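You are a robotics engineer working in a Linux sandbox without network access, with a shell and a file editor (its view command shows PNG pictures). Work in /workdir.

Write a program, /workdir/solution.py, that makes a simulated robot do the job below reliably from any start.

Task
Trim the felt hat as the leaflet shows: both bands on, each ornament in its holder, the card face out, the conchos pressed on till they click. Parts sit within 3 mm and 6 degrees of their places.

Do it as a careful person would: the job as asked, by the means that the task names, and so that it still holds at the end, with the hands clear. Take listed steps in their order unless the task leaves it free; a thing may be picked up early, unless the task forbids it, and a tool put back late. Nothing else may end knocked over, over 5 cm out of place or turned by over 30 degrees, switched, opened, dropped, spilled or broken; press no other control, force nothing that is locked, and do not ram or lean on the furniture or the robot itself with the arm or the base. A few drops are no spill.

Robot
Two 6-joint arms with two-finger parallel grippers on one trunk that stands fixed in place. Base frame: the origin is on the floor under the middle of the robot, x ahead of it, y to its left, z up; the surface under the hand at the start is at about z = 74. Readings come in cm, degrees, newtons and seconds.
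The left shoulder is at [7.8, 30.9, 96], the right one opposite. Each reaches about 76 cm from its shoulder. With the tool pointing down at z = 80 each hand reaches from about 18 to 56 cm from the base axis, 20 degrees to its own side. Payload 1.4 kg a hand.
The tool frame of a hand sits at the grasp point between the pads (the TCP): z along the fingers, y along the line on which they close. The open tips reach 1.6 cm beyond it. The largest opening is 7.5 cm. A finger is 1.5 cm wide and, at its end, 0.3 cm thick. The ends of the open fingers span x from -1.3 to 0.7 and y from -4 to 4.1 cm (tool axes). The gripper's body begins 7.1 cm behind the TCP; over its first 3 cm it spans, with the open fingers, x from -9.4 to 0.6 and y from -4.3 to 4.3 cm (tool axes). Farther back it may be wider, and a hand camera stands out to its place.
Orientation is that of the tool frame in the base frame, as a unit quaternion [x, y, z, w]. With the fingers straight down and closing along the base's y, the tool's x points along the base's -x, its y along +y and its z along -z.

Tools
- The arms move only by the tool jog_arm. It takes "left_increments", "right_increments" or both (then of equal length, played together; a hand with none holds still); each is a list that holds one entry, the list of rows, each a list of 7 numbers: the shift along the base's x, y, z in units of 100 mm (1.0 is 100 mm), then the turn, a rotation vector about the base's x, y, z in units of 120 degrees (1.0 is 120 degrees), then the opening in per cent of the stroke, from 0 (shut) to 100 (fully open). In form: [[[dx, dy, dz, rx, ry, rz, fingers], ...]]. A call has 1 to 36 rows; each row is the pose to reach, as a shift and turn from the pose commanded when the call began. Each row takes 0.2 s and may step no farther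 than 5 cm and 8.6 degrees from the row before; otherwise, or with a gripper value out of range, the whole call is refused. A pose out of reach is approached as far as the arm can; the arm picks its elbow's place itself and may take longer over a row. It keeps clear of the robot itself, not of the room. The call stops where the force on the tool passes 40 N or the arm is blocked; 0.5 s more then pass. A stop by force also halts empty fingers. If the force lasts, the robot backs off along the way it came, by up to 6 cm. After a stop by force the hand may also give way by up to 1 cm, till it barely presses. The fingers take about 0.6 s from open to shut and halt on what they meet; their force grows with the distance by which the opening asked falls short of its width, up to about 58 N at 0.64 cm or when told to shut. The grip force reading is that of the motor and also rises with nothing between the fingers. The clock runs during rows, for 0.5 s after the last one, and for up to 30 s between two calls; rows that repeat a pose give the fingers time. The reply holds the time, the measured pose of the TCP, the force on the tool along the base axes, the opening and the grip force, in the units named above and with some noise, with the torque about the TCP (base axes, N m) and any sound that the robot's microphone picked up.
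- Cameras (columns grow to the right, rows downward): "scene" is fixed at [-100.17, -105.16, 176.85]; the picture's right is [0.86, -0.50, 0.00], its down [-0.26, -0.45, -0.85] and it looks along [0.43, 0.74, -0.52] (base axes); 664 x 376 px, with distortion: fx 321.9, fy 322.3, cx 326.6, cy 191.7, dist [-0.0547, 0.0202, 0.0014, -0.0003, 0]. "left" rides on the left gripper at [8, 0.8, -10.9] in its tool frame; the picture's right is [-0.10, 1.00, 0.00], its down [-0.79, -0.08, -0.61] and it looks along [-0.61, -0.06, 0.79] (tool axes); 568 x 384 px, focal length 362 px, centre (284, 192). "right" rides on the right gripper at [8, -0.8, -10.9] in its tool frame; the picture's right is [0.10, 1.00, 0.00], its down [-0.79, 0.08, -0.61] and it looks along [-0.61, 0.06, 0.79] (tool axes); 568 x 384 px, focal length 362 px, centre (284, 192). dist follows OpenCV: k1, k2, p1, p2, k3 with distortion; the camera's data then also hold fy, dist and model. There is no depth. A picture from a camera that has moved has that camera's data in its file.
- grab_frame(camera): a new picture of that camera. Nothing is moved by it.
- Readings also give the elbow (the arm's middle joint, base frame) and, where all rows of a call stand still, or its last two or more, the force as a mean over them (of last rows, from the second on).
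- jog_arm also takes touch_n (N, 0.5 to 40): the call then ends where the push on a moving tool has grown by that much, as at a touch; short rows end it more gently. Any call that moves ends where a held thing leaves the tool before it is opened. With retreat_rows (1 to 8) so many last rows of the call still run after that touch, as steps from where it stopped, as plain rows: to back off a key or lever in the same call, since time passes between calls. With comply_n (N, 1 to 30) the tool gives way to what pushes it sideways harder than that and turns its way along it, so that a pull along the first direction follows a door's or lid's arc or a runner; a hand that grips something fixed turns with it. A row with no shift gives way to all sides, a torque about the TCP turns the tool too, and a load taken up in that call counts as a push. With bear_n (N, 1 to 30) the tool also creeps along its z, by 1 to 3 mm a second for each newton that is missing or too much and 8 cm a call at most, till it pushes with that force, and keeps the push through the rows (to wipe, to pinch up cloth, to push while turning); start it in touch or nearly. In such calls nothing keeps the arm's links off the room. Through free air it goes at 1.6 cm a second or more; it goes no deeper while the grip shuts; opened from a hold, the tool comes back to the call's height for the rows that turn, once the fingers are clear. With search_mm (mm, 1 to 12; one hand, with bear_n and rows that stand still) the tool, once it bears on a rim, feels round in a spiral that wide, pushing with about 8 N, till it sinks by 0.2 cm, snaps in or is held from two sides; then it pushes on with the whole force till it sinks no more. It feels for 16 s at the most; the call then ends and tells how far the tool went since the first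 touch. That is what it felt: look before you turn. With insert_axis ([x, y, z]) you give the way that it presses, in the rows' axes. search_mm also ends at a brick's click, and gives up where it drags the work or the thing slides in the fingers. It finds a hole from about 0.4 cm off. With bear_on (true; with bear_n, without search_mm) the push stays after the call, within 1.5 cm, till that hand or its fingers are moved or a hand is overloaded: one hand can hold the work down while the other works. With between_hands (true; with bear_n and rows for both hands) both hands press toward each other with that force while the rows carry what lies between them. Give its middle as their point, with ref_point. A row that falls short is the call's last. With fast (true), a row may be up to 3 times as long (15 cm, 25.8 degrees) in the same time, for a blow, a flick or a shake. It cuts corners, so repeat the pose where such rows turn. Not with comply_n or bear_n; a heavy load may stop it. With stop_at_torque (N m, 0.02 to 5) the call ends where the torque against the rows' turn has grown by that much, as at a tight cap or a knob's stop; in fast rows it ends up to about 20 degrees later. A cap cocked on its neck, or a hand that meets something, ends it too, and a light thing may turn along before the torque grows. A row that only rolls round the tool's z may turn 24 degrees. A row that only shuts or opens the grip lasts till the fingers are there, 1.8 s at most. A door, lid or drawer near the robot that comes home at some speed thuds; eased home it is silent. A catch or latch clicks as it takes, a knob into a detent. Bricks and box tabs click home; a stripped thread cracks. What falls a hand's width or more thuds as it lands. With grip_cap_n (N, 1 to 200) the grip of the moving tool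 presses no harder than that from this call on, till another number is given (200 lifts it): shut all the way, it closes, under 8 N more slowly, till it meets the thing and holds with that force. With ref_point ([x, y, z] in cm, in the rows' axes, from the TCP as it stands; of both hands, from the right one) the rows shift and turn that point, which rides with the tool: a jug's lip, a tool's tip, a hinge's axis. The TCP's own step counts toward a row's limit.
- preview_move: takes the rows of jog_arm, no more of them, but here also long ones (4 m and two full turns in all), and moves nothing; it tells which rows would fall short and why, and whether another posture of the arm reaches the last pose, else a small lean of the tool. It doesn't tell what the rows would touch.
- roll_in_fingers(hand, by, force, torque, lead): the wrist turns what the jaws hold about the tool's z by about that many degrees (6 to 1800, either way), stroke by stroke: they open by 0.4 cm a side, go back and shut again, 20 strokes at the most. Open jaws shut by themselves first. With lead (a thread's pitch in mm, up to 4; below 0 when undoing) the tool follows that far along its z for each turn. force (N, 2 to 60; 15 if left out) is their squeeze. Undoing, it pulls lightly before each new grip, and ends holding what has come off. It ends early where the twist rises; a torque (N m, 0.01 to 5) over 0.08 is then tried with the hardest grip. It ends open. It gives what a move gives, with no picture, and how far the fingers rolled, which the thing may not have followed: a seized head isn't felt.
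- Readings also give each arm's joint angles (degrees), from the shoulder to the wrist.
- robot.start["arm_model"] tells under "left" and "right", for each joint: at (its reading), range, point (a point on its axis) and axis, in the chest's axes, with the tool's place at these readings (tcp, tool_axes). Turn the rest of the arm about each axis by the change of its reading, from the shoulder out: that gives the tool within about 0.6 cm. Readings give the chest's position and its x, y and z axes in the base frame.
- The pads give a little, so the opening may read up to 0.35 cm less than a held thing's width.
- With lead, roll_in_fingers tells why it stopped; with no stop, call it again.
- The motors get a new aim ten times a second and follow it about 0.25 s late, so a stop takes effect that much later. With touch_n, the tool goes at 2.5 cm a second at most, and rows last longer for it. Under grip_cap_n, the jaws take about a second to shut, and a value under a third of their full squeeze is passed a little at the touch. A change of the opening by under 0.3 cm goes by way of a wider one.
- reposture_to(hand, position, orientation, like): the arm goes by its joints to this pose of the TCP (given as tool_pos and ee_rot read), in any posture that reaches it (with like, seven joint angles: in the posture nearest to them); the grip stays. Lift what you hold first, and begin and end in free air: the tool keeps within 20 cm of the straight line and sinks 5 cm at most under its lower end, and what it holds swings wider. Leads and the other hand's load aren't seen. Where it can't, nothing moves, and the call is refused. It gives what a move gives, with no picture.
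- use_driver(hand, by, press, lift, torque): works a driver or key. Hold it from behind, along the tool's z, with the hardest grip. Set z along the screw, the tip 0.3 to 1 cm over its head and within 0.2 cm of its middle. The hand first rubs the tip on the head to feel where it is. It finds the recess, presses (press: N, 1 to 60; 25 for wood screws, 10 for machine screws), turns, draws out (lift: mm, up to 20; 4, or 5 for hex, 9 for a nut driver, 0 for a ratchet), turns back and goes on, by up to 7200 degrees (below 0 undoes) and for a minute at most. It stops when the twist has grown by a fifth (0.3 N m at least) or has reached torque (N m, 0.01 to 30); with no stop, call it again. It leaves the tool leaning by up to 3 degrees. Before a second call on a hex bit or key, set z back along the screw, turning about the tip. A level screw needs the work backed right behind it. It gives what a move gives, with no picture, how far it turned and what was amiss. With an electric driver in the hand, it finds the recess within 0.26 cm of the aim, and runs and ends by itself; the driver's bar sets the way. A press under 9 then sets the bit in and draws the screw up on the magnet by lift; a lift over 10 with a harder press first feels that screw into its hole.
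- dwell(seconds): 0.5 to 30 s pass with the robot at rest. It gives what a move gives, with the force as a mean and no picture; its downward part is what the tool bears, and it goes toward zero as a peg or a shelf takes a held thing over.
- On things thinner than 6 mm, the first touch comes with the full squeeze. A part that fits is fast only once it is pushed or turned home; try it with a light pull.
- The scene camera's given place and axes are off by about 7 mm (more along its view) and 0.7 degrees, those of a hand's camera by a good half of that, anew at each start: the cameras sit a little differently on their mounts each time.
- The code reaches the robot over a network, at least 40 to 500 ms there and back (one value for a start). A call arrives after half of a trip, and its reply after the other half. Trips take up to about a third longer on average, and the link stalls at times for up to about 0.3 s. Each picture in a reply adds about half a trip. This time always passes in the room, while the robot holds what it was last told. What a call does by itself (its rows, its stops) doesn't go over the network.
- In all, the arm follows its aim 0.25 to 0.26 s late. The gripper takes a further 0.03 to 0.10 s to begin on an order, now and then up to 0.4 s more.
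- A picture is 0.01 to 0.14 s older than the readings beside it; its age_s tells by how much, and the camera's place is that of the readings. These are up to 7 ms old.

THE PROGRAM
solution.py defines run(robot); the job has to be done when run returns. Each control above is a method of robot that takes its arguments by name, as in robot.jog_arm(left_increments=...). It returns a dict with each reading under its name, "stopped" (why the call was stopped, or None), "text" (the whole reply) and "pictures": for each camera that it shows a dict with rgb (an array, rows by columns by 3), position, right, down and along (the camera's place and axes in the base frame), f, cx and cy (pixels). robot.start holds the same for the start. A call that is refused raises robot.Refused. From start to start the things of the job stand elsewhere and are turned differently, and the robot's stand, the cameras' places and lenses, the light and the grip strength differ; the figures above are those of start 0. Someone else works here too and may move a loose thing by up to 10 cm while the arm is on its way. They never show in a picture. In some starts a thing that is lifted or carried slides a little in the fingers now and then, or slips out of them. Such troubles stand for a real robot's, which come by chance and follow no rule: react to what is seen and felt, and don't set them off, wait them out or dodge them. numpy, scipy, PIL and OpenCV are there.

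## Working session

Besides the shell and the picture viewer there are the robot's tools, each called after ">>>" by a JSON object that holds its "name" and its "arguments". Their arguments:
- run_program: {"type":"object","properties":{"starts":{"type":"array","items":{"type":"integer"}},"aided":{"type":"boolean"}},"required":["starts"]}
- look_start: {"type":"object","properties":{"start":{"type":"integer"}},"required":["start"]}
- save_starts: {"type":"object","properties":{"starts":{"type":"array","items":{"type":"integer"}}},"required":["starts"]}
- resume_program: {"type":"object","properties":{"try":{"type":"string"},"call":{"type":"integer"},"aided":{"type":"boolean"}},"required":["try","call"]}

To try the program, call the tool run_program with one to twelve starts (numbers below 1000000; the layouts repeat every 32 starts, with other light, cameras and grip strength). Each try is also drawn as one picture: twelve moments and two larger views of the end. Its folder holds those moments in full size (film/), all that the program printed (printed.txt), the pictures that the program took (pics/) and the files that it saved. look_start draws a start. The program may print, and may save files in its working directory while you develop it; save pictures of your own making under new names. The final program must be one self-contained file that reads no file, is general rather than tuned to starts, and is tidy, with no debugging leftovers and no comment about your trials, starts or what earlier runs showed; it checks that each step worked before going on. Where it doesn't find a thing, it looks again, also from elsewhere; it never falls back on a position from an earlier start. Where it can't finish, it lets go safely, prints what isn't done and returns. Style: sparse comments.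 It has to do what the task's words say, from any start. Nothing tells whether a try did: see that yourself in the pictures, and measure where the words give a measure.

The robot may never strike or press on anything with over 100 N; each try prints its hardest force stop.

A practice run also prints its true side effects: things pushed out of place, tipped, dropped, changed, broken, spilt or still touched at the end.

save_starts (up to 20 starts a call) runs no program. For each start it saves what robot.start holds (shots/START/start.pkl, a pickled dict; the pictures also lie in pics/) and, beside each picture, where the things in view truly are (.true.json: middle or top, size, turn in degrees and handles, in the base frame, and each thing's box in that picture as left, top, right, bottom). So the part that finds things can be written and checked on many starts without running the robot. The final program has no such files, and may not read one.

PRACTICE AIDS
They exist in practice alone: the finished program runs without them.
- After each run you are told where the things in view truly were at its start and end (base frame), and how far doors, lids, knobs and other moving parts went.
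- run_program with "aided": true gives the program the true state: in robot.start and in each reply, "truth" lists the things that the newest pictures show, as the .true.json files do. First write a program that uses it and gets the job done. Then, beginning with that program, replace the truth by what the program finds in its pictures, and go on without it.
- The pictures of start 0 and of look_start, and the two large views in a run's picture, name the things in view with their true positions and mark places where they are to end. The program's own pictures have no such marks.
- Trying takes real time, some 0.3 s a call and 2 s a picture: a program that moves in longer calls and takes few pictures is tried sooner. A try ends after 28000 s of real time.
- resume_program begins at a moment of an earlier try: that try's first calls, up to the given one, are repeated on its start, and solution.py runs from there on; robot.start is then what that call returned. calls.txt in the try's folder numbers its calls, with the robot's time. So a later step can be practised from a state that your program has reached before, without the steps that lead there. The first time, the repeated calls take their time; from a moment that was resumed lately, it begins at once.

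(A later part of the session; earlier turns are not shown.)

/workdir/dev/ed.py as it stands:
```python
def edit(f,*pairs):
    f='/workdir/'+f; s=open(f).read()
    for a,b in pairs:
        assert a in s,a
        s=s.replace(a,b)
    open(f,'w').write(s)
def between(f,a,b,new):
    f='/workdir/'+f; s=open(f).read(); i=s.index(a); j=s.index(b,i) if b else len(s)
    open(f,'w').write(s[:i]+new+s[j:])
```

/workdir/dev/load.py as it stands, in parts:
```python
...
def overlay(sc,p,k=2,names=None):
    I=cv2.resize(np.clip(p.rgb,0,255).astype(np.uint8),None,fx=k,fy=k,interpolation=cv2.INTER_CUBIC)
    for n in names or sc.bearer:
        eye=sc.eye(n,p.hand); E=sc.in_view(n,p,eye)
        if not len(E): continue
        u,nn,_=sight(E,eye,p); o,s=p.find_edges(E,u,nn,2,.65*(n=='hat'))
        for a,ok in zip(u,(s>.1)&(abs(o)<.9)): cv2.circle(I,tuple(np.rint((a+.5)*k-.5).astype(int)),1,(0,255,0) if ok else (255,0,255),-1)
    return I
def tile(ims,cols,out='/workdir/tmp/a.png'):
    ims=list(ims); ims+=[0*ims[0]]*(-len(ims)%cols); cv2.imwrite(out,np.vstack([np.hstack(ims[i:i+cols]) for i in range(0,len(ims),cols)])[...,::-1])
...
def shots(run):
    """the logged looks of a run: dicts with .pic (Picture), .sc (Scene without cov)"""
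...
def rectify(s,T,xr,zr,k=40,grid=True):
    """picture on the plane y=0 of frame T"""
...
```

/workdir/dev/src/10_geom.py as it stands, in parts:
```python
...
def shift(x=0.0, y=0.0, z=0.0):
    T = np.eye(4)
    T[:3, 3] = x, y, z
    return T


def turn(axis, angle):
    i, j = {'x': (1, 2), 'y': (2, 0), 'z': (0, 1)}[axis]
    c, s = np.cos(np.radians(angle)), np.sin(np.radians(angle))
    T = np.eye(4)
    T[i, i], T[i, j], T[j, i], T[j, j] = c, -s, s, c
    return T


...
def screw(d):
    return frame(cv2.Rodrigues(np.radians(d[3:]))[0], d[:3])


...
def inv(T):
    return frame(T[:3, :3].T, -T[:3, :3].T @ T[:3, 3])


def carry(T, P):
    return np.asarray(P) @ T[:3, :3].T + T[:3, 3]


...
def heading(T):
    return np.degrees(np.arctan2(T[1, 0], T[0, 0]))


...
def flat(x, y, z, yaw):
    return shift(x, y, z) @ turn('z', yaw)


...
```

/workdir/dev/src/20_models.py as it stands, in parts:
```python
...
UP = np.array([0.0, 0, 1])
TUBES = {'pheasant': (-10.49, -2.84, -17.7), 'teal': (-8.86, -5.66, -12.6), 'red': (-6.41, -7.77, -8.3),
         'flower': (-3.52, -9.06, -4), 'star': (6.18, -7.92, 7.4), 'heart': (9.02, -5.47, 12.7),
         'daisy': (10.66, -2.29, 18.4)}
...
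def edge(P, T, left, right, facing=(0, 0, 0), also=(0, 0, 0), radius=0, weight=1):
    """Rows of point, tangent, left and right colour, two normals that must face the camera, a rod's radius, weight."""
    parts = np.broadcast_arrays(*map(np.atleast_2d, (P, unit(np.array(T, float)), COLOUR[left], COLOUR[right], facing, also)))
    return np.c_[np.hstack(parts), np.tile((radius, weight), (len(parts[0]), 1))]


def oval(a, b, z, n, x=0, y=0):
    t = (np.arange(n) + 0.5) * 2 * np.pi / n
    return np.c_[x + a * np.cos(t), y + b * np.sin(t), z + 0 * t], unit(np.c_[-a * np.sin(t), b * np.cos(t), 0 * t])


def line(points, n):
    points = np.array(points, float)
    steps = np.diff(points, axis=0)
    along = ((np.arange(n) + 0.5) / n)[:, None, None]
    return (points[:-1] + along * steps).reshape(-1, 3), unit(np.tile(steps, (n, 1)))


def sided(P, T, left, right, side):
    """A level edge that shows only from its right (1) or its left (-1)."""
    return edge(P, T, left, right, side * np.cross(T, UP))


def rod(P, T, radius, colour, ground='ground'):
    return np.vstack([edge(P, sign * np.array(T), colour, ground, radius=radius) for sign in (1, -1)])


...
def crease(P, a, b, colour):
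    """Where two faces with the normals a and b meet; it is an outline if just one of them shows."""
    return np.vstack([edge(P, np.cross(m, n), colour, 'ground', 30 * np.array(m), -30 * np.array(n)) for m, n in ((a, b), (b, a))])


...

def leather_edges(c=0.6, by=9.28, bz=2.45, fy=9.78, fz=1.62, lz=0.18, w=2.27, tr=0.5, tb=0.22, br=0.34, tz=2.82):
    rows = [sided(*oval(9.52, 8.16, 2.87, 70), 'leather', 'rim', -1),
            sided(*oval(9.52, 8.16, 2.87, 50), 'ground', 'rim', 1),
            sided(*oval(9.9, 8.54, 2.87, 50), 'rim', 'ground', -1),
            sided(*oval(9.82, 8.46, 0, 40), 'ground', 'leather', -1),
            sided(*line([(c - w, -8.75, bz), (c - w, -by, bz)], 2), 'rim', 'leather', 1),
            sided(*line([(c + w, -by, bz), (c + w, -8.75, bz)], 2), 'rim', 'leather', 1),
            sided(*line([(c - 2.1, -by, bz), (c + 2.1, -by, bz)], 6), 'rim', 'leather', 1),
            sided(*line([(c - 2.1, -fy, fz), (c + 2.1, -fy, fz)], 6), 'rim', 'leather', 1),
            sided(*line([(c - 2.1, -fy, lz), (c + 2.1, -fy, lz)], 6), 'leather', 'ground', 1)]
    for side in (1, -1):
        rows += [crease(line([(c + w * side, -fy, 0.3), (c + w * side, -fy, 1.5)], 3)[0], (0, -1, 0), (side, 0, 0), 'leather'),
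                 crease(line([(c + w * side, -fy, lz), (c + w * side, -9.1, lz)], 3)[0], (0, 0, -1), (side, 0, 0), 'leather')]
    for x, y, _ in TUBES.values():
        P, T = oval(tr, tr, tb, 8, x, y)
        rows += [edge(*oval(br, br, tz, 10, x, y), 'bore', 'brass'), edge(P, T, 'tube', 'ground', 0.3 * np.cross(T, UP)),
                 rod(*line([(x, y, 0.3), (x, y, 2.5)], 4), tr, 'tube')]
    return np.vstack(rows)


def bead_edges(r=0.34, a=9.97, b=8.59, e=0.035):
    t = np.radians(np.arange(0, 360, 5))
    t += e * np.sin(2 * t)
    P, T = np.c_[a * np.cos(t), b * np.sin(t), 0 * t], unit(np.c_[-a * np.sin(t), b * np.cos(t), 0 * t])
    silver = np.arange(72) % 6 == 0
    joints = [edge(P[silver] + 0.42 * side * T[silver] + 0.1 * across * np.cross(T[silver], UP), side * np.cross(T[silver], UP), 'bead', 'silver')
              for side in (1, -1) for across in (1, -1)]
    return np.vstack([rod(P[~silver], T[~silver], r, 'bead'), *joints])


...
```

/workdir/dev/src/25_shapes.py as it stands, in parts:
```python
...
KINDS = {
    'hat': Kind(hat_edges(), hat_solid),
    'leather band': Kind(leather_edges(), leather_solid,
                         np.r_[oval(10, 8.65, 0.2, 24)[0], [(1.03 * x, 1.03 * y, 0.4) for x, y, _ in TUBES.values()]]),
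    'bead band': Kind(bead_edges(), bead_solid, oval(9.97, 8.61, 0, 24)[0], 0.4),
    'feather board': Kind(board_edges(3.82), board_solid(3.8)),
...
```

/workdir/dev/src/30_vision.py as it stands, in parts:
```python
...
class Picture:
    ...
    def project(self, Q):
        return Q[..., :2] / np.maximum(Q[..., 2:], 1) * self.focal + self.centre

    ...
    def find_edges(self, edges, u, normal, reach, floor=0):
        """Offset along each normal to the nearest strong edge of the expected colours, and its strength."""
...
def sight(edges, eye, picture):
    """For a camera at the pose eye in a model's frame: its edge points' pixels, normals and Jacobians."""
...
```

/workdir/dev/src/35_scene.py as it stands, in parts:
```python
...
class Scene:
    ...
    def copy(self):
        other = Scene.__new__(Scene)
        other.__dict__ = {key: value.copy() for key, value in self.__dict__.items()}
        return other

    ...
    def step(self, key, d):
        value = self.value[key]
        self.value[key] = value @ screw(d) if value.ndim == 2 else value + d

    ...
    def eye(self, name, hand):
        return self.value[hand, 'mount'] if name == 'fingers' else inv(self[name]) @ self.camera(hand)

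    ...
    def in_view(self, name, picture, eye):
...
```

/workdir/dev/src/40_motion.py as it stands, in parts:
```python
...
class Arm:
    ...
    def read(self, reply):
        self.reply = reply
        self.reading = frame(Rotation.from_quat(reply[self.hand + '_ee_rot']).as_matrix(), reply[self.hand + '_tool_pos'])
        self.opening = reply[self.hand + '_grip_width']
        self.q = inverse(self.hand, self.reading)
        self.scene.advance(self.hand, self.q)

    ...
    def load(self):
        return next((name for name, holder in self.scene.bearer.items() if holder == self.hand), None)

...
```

View /workdir/tmp/a.png

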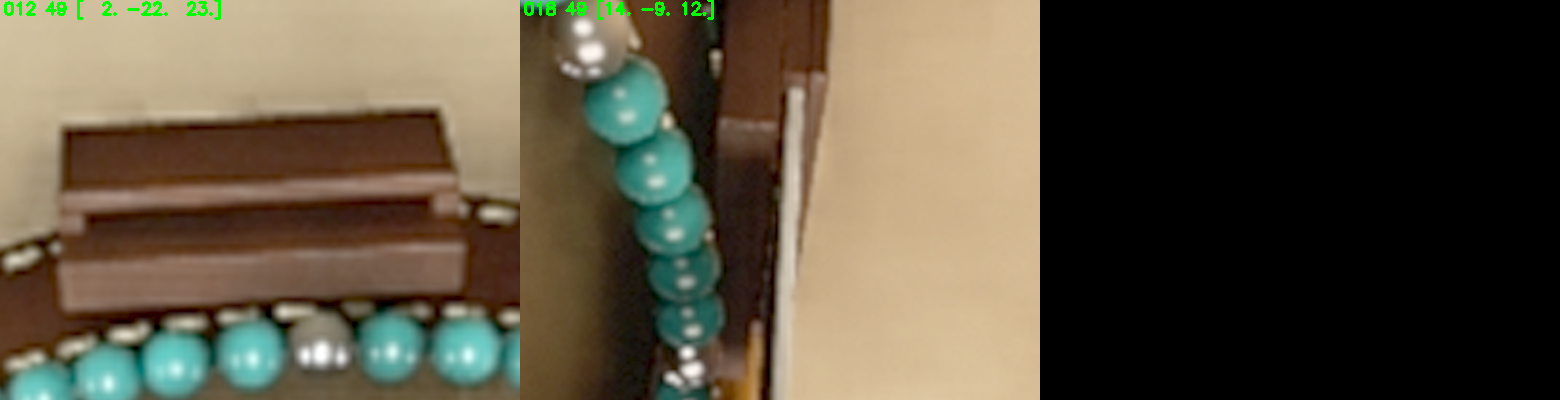

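```bash
cd /workdir; export OMP_NUM_THREADS=1; cat > dev/p1.py <<'E'
exec(open('/workdir/dev/load.py').read())
out=[]
S,L=shots('012_start7'); S={s['n']:s for s in S}
s=S[49]; sc=s['sc']; print(s['counts'])
for z in (1.62,2.45):
    T=sc['leather band']@shift(z=z)@turn('x',-90)
    I=rectify(s,T,(-4.5,7),(-11,-7),120); out.append((255*(I/255.)**.6).astype(np.uint8))
tile(out,1)
print([ (t['name'],t['centre'],t['size'],t['yaw']) for t in s['truth'] if 'band' in t['name'] or 'felt hat' in t['name']])
E
timeout 300 python3 dev/p1.py
```

```text
{'hat': (44, 75), 'leather band': (33, 69), 'feather board': (0, 11), 'pick board': (25, 34), 'bead band': (27, 48)}
[('western felt hat', [38.1, -7.7, 79.6], [32.2, 29.4, 11.2], -90.0), ('leather hat band', [37.6, -7.8, 75.9], [22.1, 18.6, 2.8], -94.0), ('turquoise bead hat band', [38.1, -7.8, 77.7], [20.6, 17.9, 0.8], -94.0)]
```

View /workdir/tmp/a.png

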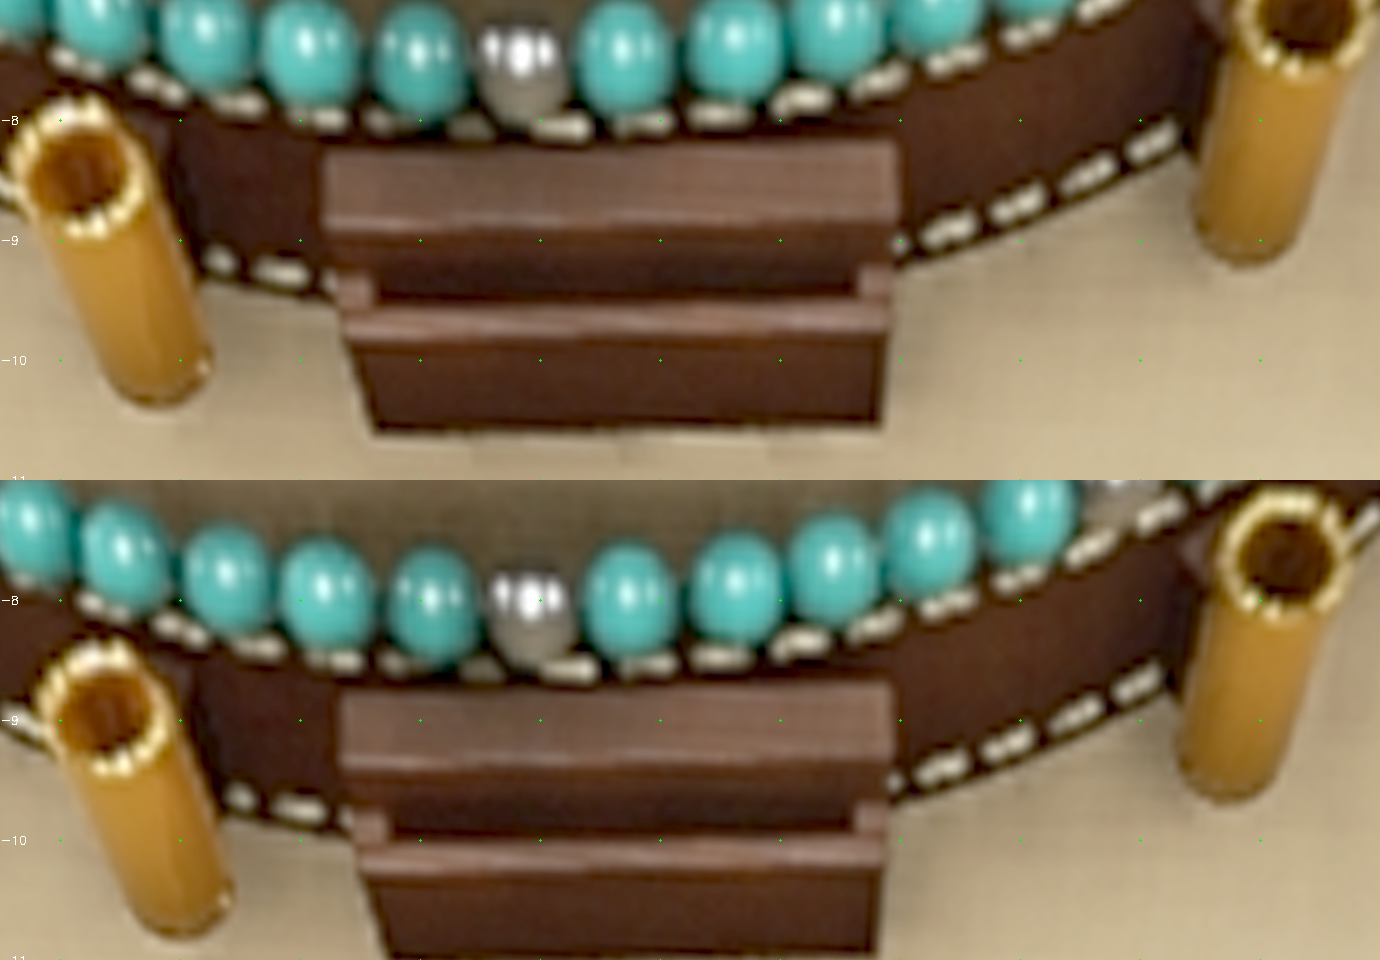

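```bash
cd /workdir; export OMP_NUM_THREADS=1; cat > dev/p2.py <<'E'
exec(open('/workdir/dev/load.py').read())
S,L=shots('021_start7'); out=[]
for s in S:
    t=s['tr']; sc=s['sc']
    if 'small playing card' in t and s['n']>20:
        print(s['n'],[ (t[k]['centre'],t[k]['yaw'],t[k]['tilt']) for k in ('small playing card','leather hat band','western felt hat') if k in t], '| est', *['%.1f'%heading(sc[k]) for k in ('card','leather band','hat')], sc['card'][:3,3], t['small playing card']['size'])
    if s['n'] in (43,51,83,145):
        u=s['pic'].project(carry(inv(sc.eye('card',s['hand'])),np.array([0,0,1.]))); k=4
        I=cv2.resize(s['data']['rgb'],None,fx=k,fy=k,interpolation=cv2.INTER_CUBIC); I=(255*(I/255.)**.6).astype(np.uint8)
        out.append(cv2.getRectSubPix(I,(400,900),tuple(map(float,u*k))))
tile(out,4)
E
timeout 300 python3 dev/p2.py
```

```text
21 [([45.5, -32.4, 77.8], -94.0, 1), ([37.6, -7.8, 75.9], -94.0, 0), ([38.1, -7.7, 79.6], -90.0, 0)] | est -93.5 -93.7 -90.2 [ 45.55 -32.45  74.8 ] [3.8, 0.1, 6.0]
26 [([45.5, -32.4, 77.8], -94.0, 1), ([37.6, -7.8, 75.9], -94.0, 0), ([38.1, -7.7, 79.6], -90.0, 0)] | est -93.0 -93.7 -90.2 [ 45.54 -32.44  74.79] [3.8, 0.1, 6.0]
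30 [([45.5, -32.4, 77.8], -94.0, 1), ([37.6, -7.8, 75.9], -94.0, 0), ([38.1, -7.7, 79.6], -90.0, 0)] | est -92.7 -93.7 -90.2 [ 45.54 -32.44  74.79] [3.8, 0.1, 6.0]
34 [([45.5, -32.4, 77.8], -94.0, 1), ([37.6, -7.8, 75.9], -94.0, 0), ([38.1, -7.7, 79.6], -90.0, 0)] | est -92.7 -93.7 -90.2 [ 45.54 -32.43  74.79] [3.8, 0.1, 6.0]
41 [([45.5, -32.4, 82.2], -92.0, 1), ([37.6, -7.8, 75.9], -94.0, 0), ([38.1, -7.7, 79.6], -90.0, 0)] | est -91.5 -93.7 -90.2 [ 45.36 -32.37  79.12] [3.8, 0.1, 6.0]
43 [([28.4, -9.5, 81.6], -95.0, 2), ([37.6, -7.8, 75.9], -94.0, 0), ([38.1, -7.7, 79.6], -90.0, 0)] | est -94.1 -93.7 -90.2 [28.38 -9.35 78.57] [3.8, 0.1, 6.0]
47 [([28.4, -8.9, 80.6], -94.0, 1), ([37.6, -7.8, 75.9], -94.0, 0), ([38.1, -7.7, 79.6], -90.0, 0)] | est -93.1 -93.7 -90.1 [28.38 -8.64 77.56] [3.8, 0.1, 6.0]
51 [([28.5, -8.6, 79.7], -95.0, 1), ([37.6, -7.8, 75.9], -94.0, 0), ([38.1, -7.7, 79.6], -90.0, 0)] | est -93.6 -93.7 -90.1 [28.41 -8.39 76.65] [3.8, 0.1, 6.0]
61 [([28.4, -8.6, 79.7], -95.0, 2), ([37.6, -7.8, 75.9], -93.0, 0), ([38.1, -7.7, 79.6], -90.0, 0)] | est -93.7 -93.7 -90.1 [28.34 -8.46 76.61] [3.8, 0.1, 6.0]
72 [([28.3, -8.7, 79.6], -95.0, 2), ([37.7, -7.8, 75.9], -93.0, 0), ([38.1, -7.7, 79.6], -90.0, 0)] | est -93.4 -93.7 -90.1 [28.26 -8.48 76.53] [3.8, 0.1, 6.0]
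83 [([28.3, -8.4, 79.5], -95.0, 2), ([37.7, -7.8, 75.9], -93.0, 0), ([38.1, -7.7, 79.6], -90.0, 0)] | est -93.3 -93.7 -90.1 [28.24 -8.25 76.45] [3.8, 0.1, 6.0]
94 [([28.4, -8.6, 79.7], -96.0, 2), ([37.7, -7.7, 75.9], -93.0, 0), ([38.1, -7.7, 79.6], -90.0, 0)] | est -94.1 -93.7 -90.1 [28.32 -8.42 76.62] [3.8, 0.1, 6.0]
104 [([28.3, -8.6, 79.6], -96.0, 2), ([37.7, -7.7, 75.9], -93.0, 0), ([38.1, -7.7, 79.6], -90.0, 0)] | est -93.9 -93.6 -90.1 [28.26 -8.48 76.49] [3.8, 0.1, 6.0]
114 [([28.3, -8.8, 79.7], -96.0, 3), ([37.7, -7.7, 75.9], -93.0, 0), ([38.1, -7.7, 79.6], -90.0, 0)] | est -93.7 -93.6 -90.1 [28.25 -8.73 76.6 ] [3.8, 0.1, 6.0]
123 [([28.4, -8.4, 79.6], -96.0, 2), ([37.7, -7.7, 75.9], -93.0, 0), ([38.1, -7.7, 79.6], -90.0, 0)] | est -93.5 -93.6 -90.1 [28.32 -8.26 76.54] [3.8, 0.1, 6.0]
134 [([28.4, -8.5, 79.6], -96.0, 2), ([37.7, -7.7, 75.9], -93.0, 0), ([38.1, -7.7, 79.6], -90.0, 0)] | est -94.0 -93.6 -90.1 [28.3  -8.36 76.52] [3.8, 0.1, 6.0]
145 [([28.4, -8.7, 79.7], -97.0, 3), ([37.7, -7.7, 75.9], -93.0, 0), ([38.1, -7.7, 79.6], -90.0, 0)] | est -94.2 -93.7 -90.1 [28.36 -8.6  76.55] [3.8, 0.1, 6.0]
155 [([28.5, -8.5, 79.8], -97.0, 2), ([37.7, -7.7, 75.9], -93.0, 0), ([38.1, -7.7, 79.6], -90.0, 0)] | est -94.2 -93.7 -90.1 [28.38 -8.32 76.62] [3.8, 0.1, 6.0]
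```

View /workdir/tmp/a.png

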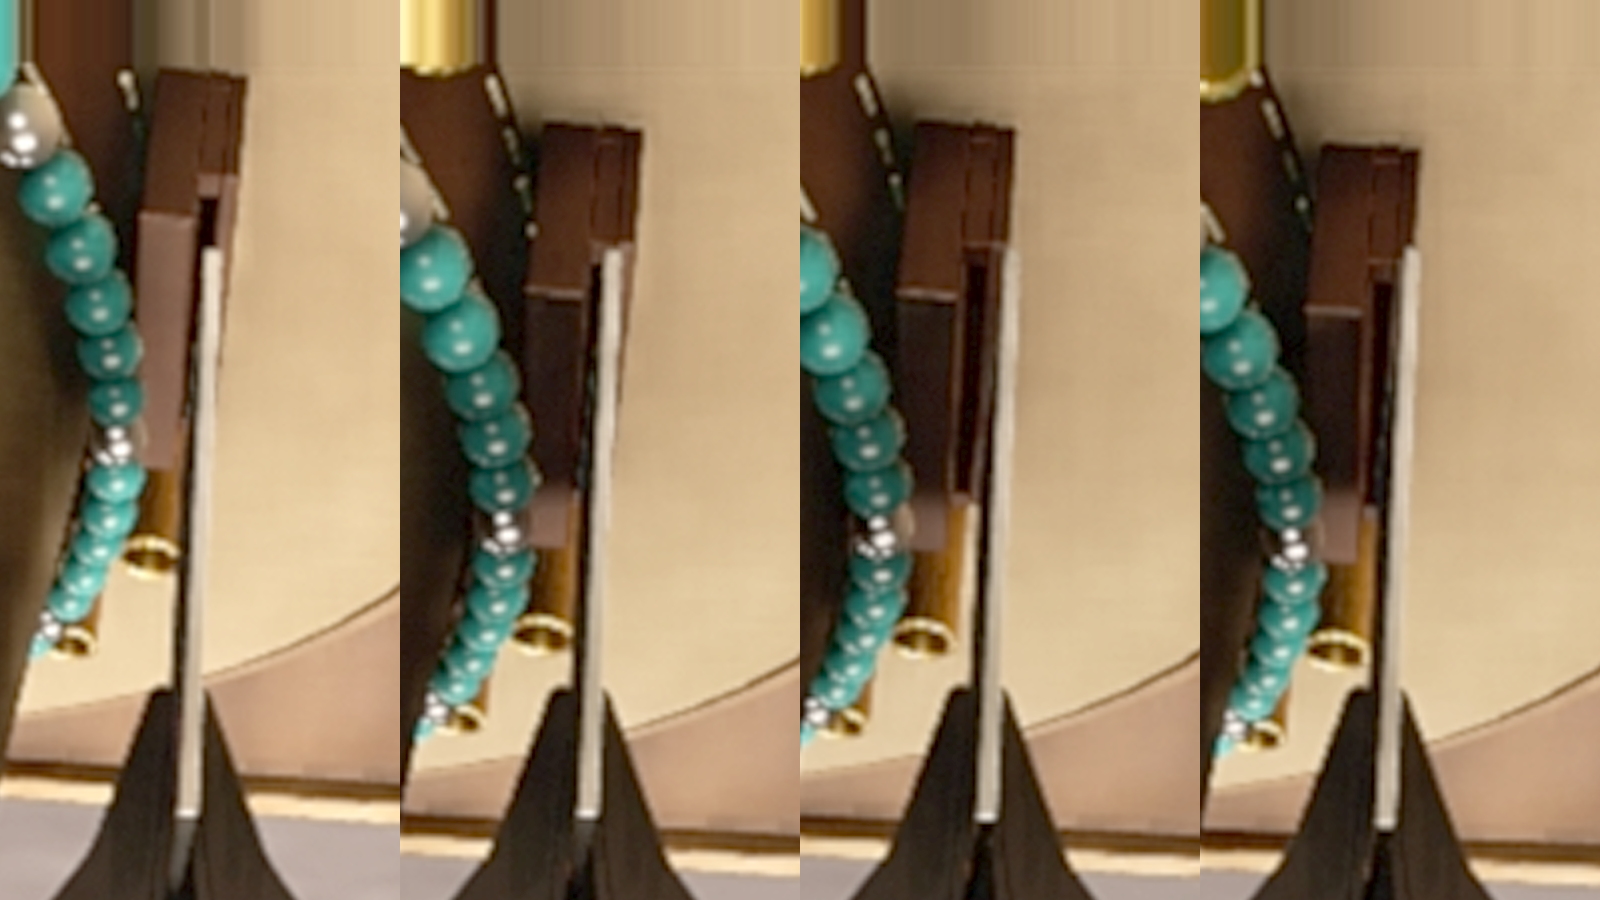

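```bash
cd /workdir; export OMP_NUM_THREADS=1; cat > dev/p2.py <<'E'
exec(open('/workdir/dev/load.py').read())
S,L=shots('021_start7'); out=[]
for s in S:
    t=s['tr']; sc=s['sc']
    if s['n'] in (34,41,43,51):
        u=s['pic'].project(carry(inv(sc.eye('card',s['hand'])),np.array([0,0,1.]))); k=4
        I=overlay(sc,s['pic'],k); I=(255*(I/255.)**.6).astype(np.uint8)
        for n,P in (('card',[(1.9,0,0),(1.9,0,6),(-1.9,0,0)]),('leather band',[(2.65,-9.4,1.62),(2.9,-9.4,1.62),(-1.38,-9.45,1.62)])):
            for p in s['pic'].project(carry(inv(sc.eye(n,s['hand'])),np.array(P))): cv2.drawMarker(I,tuple(np.rint((p+.5)*k-.5).astype(int)),(255,0,0) if n=='card' else (0,0,255),0,14,1)
        out.append(cv2.getRectSubPix(I,(400,900),tuple(map(float,u*k))))
        print(s['n'],sc.value['card'][:3,3] if sc.bearer['card']=='right' else '',sc.eye('card','right')[:3,3])
tile(out,4)
E
timeout 300 python3 dev/p2.py
```

```text
34  [13.01  0.68 10.39]
41 [2.69 0.12 4.61] [13.06  0.42 10.78]
43 [2.67 0.11 4.62] [13.04  0.36 10.82]
51 [2.68 0.1  4.62] [13.03  0.3  10.82]
```

View /workdir/tmp/a.png

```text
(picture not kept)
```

```bash
cd /workdir; export OMP_NUM_THREADS=1; python3 - <<'E'
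exec(open('dev/ed.py').read())
between('dev/src/20_models.py','def leather_edges','def bead_edges','''def placed(edges, T):
    edges = edges.copy()
    edges[:, :3] = carry(T, edges[:, :3])
    for k in (3, 12, 15):
        edges[:, k:k + 3] = edges[:, k:k + 3] @ T[:3, :3].T
    return edges


def pocket_edges(w=2.27, i=2.02, s=0.15, f=0.4, lz=0.18, fz=1.65, bz=2.2):
    rows = [sided(*line([(-2.1, s, bz), (2.1, s, bz)], 6), 'rim', 'leather', 1),
            sided(*line([(-2.1, -f, fz), (2.1, -f, fz)], 6), 'rim', 'leather', 1),
            sided(*line([(-1.9, -s, fz), (1.9, -s, fz)], 6), 'leather', 'rim', 1),
            sided(*line([(-2.1, -f, lz), (2.1, -f, lz)], 6), 'leather', 'ground', 1)]
    for side in (1, -1):
        for x, z, span, colours in ((w, bz, (0.25, 0.75), ('rim', 'leather')), (w, fz, (-0.3, 0.1), ('rim', 'leather')),
                                    (i, fz, (-0.08, 0.08), ('leather', 'rim'))):
            rows.append(sided(*line([(x * side, y, z) for y in span[::side]], 3), *colours, 1))
        rows += [crease(line([(w * side, -f, 0.3), (w * side, -f, 1.5)], 4)[0], (0, -1, 0), (side, 0, 0), 'leather'),
                 crease(line([(w * side, -f, lz), (w * side, 0.4, lz)], 3)[0], (0, 0, -1), (side, 0, 0), 'leather'),
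                 edge(*line([(1.9 * side, -s, fz), (-1.9 * side, -s, fz)][::-side], 4), 'leather', 'rim', (0.17 * side, 0, 0))]
    return np.vstack(rows)


def leather_edges(px=0.63, py=-9.39, pa=0.9, tr=0.5, tb=0.22, br=0.34, tz=2.82, **pocket):
    rows = [sided(*oval(9.52, 8.16, 2.87, 70), 'leather', 'rim', -1),
            sided(*oval(9.52, 8.16, 2.87, 50), 'ground', 'rim', 1),
            sided(*oval(9.9, 8.54, 2.87, 50), 'rim', 'ground', -1),
            sided(*oval(9.82, 8.46, 0, 40), 'ground', 'leather', -1),
            placed(pocket_edges(**pocket), flat(px, py, 0, pa))]
    for x, y, _ in TUBES.values():
        P, T = oval(tr, tr, tb, 8, x, y)
        rows += [edge(*oval(br, br, tz, 10, x, y), 'bore', 'brass'), edge(P, T, 'tube', 'ground', 0.3 * np.cross(T, UP)),
                 rod(*line([(x, y, 0.3), (x, y, 2.5)], 4), tr, 'tube')]
    return np.vstack(rows)


''')
E
cat > dev/dims.py <<'E'
exec(open('/workdir/dev/load.py').read())
def fitdims(name,make,th,use,sig=.15,rounds=(3,2,2,2),also=(),reach0=None):
    """joint fit of model parameters and one free eye a picture"""
    keys=list(th); x=np.array([th[k] for k in keys],float); x0=x.copy()
    eyes=[s['sc'].eye(name,s['hand']) for s in use]; mv=[np.zeros(6) for s in use]
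    P0=np.diag(1/np.array([.2,.2,.2,.5,.5,.5])**2); sg=np.array([sig[k] if isinstance(sig,dict) and k in sig else (sig if not isinstance(sig,dict) else .15) for k in keys])
    for px in rounds:
        E=make(**dict(zip(keys,x))); dE=[make(**dict(zip(keys,x+.01*e))) for e in np.eye(len(x))]
        H=np.diag(1/sg**2); g=(x0-x)/sg**2; keep=[]; tot=np.zeros(2)
        for k,s in enumerate(use):
            p=s['pic']; eye=inv(screw(mv[k]))@eyes[k]; KINDS[name].edges=np.c_[E,np.arange(len(E))]
            V=s['sc'].in_view(name,p,eye); idx=V[:,-1].astype(int); V=V[:,:-1]
            if len(V)<8: keep.append(None); continue
            u,n,J=sight(V,eye,p); miss,st=p.find_edges(V,u,n,px,.65*(name=='hat')); J=(J*n[...,None]).sum(1)
            K=np.array([((sight(d[idx],eye,p)[0]-u)*n).sum(1)/.01 for d in dE]).T
            w=V[:,19]*(st>.08)/(1+(miss/.8)**2); tot+=((st>.08)&(abs(miss)<.9)).sum(),len(V)
            A=np.linalg.inv(J.T@(J*w[:,None])+P0); b=J.T@(w*miss)-P0@mv[k]; B=J.T@(K*w[:,None])
            H+=K.T@(K*w[:,None])-B.T@A@B; g+=K.T@(w*miss)-B.T@A@b; keep.append((A,b,B))
        d=np.linalg.solve(H,g); x+=d
        for k,z in enumerate(keep):
            if z: mv[k]=mv[k]+z[0]@(z[1]-z[2]@d)
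        print(px,tot,' '.join('%s=%.3f'%a for a in zip(keys,x)))
    print('sd',np.sqrt(np.diag(np.linalg.inv(H))).round(3)); KINDS[name].edges=make(**dict(zip(keys,x)))
    return mv
E
cat > dev/p3.py <<'E'
exec(open('/workdir/dev/dims.py').read())
use=[]
for run,ns in (('012_start7',None),('021_start7',(43,47,51,72,83,145)),('018_start7',None)):
    S,L=shots(run)
    for s in S:
        sc=s['sc']
        if 'leather band' not in sc.bearer or (ns and s['n'] not in ns) or (not ns and s['counts'].get('leather band',(0,0))[0]<15): continue
        eye=sc.eye('leather band',s['hand']); Q=carry(inv(eye),np.array([.6,-9.5,1.5])); u=s['pic'].project(Q)
        if 30<u[0]<540 and 10<u[1]<290 and Q[2]<32: use.append(s); s['run']=run
print(len(use),[(s['run'][:3],s['n']) for s in use])
mv=fitdims('leather band',leather_edges,dict(px=.63,py=-9.39,pa=.9,w=2.27,i=2.02,s=.15,f=.4,lz=.18,fz=1.65,bz=2.2,tz=2.82,tb=.22),use,dict(pa=.5,w=.05,i=.05,s=.03,f=.05),(5,4,3,2,2,2))
out=[]
for s,m in zip(use,mv):
    if (s['run'][:3],s['n']) in (('012',49),('021',43),('021',51),('021',83)):
        sc=s['sc']; sc.step('leather band',m)
        u=s['pic'].project(carry(inv(sc.eye('leather band',s['hand'])),np.array([.6,-9.4,1.]))); k=4
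        I=overlay(sc,s['pic'],k,['leather band']); I=(255*(I/255.)**.6).astype(np.uint8); print(m)
        out.append(cv2.getRectSubPix(I,(400,560),tuple(map(float,u*k))))
tile(out,4)
E
timeout 500 python3 dev/p3.py
```

```text
86 [('012', 49), ('012', 53), ('012', 55), ('012', 57), ('012', 59), ('012', 66), ('012', 68), ('012', 70), ('012', 72), ('021', 43), ('021', 47), ('021', 51), ('021', 72), ('021', 83), ('021', 145), ('018', 34), ('018', 38), ('018', 42), ('018', 44), ('018', 46), ('018', 49), ('018', 51), ('018', 56), ('018', 58), ('018', 62), ('018', 64), ('018', 67), ('018', 69), ('018', 73), ('018', 77), ('018', 79), ('018', 81), ('018', 84), ('018', 86), ('018', 91), ('018', 94), ('018', 97), ('018', 99), ('018', 102), ('018', 104), ('018', 108), ('018', 110), ('018', 134), ('018', 138), ('018', 140), ('018', 142), ('018', 144), ('018', 150), ('018', 152), ('018', 188), ('018', 226), ('018', 247), ('018', 251), ('018', 254), ('018', 259), ('018', 261), ('018', 263), ('018', 268), ('018', 272), ('018', 277), ('018', 279), ('018', 281), ('018', 286), ('018', 290), ('018', 295), ('018', 297), ('018', 299), ('018', 301), ('018', 303), ('018', 308), ('018', 312), ('018', 317), ('018', 319), ('018', 321), ('018', 323), ('018', 328), ('018', 330), ('018', 348), ('018', 352), ('018', 356), ('018', 358), ('018', 362), ('018', 367), ('018', 369), ('018', 393), ('018', 398)]
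5 [4135. 7553.] px=0.639 py=-9.411 pa=0.988 w=2.277 i=2.040 s=0.140 f=0.393 lz=0.202 fz=1.724 bz=2.317 tz=2.792 tb=0.191
4 [5029. 7538.] px=0.645 py=-9.427 pa=1.027 w=2.287 i=2.024 s=0.135 f=0.382 lz=0.197 fz=1.757 bz=2.405 tz=2.783 tb=0.183
3 [5308. 7566.] px=0.646 py=-9.437 pa=1.021 w=2.290 i=1.990 s=0.143 f=0.375 lz=0.188 fz=1.774 bz=2.425 tz=2.781 tb=0.178
2 [5485. 7620.] px=0.647 py=-9.441 pa=1.012 w=2.292 i=1.981 s=0.146 f=0.373 lz=0.188 fz=1.781 bz=2.432 tz=2.781 tb=0.168
2 [5496. 7641.] px=0.646 py=-9.441 pa=1.011 w=2.291 i=1.980 s=0.147 f=0.373 lz=0.188 fz=1.782 bz=2.432 tz=2.781 tb=0.167
2 [5505. 7642.] px=0.646 py=-9.442 pa=1.005 w=2.291 i=1.980 s=0.147 f=0.373 lz=0.189 fz=1.784 bz=2.433 tz=2.782 tb=0.167
sd [0.01 0.01 0.15 0.01 0.01 0.01 0.01 0.03 0.02 0.02 0.02 0.02]
[-0.08 -0.04 -0.08 -0.13 -0.48  0.42]
[ 0.02 -0.01  0.   -0.15 -0.04 -0.21]
[-0.04 -0.02  0.01 -0.04 -0.05 -0.18]
[-0.02  0.05  0.03  0.02  0.1  -0.11]
```

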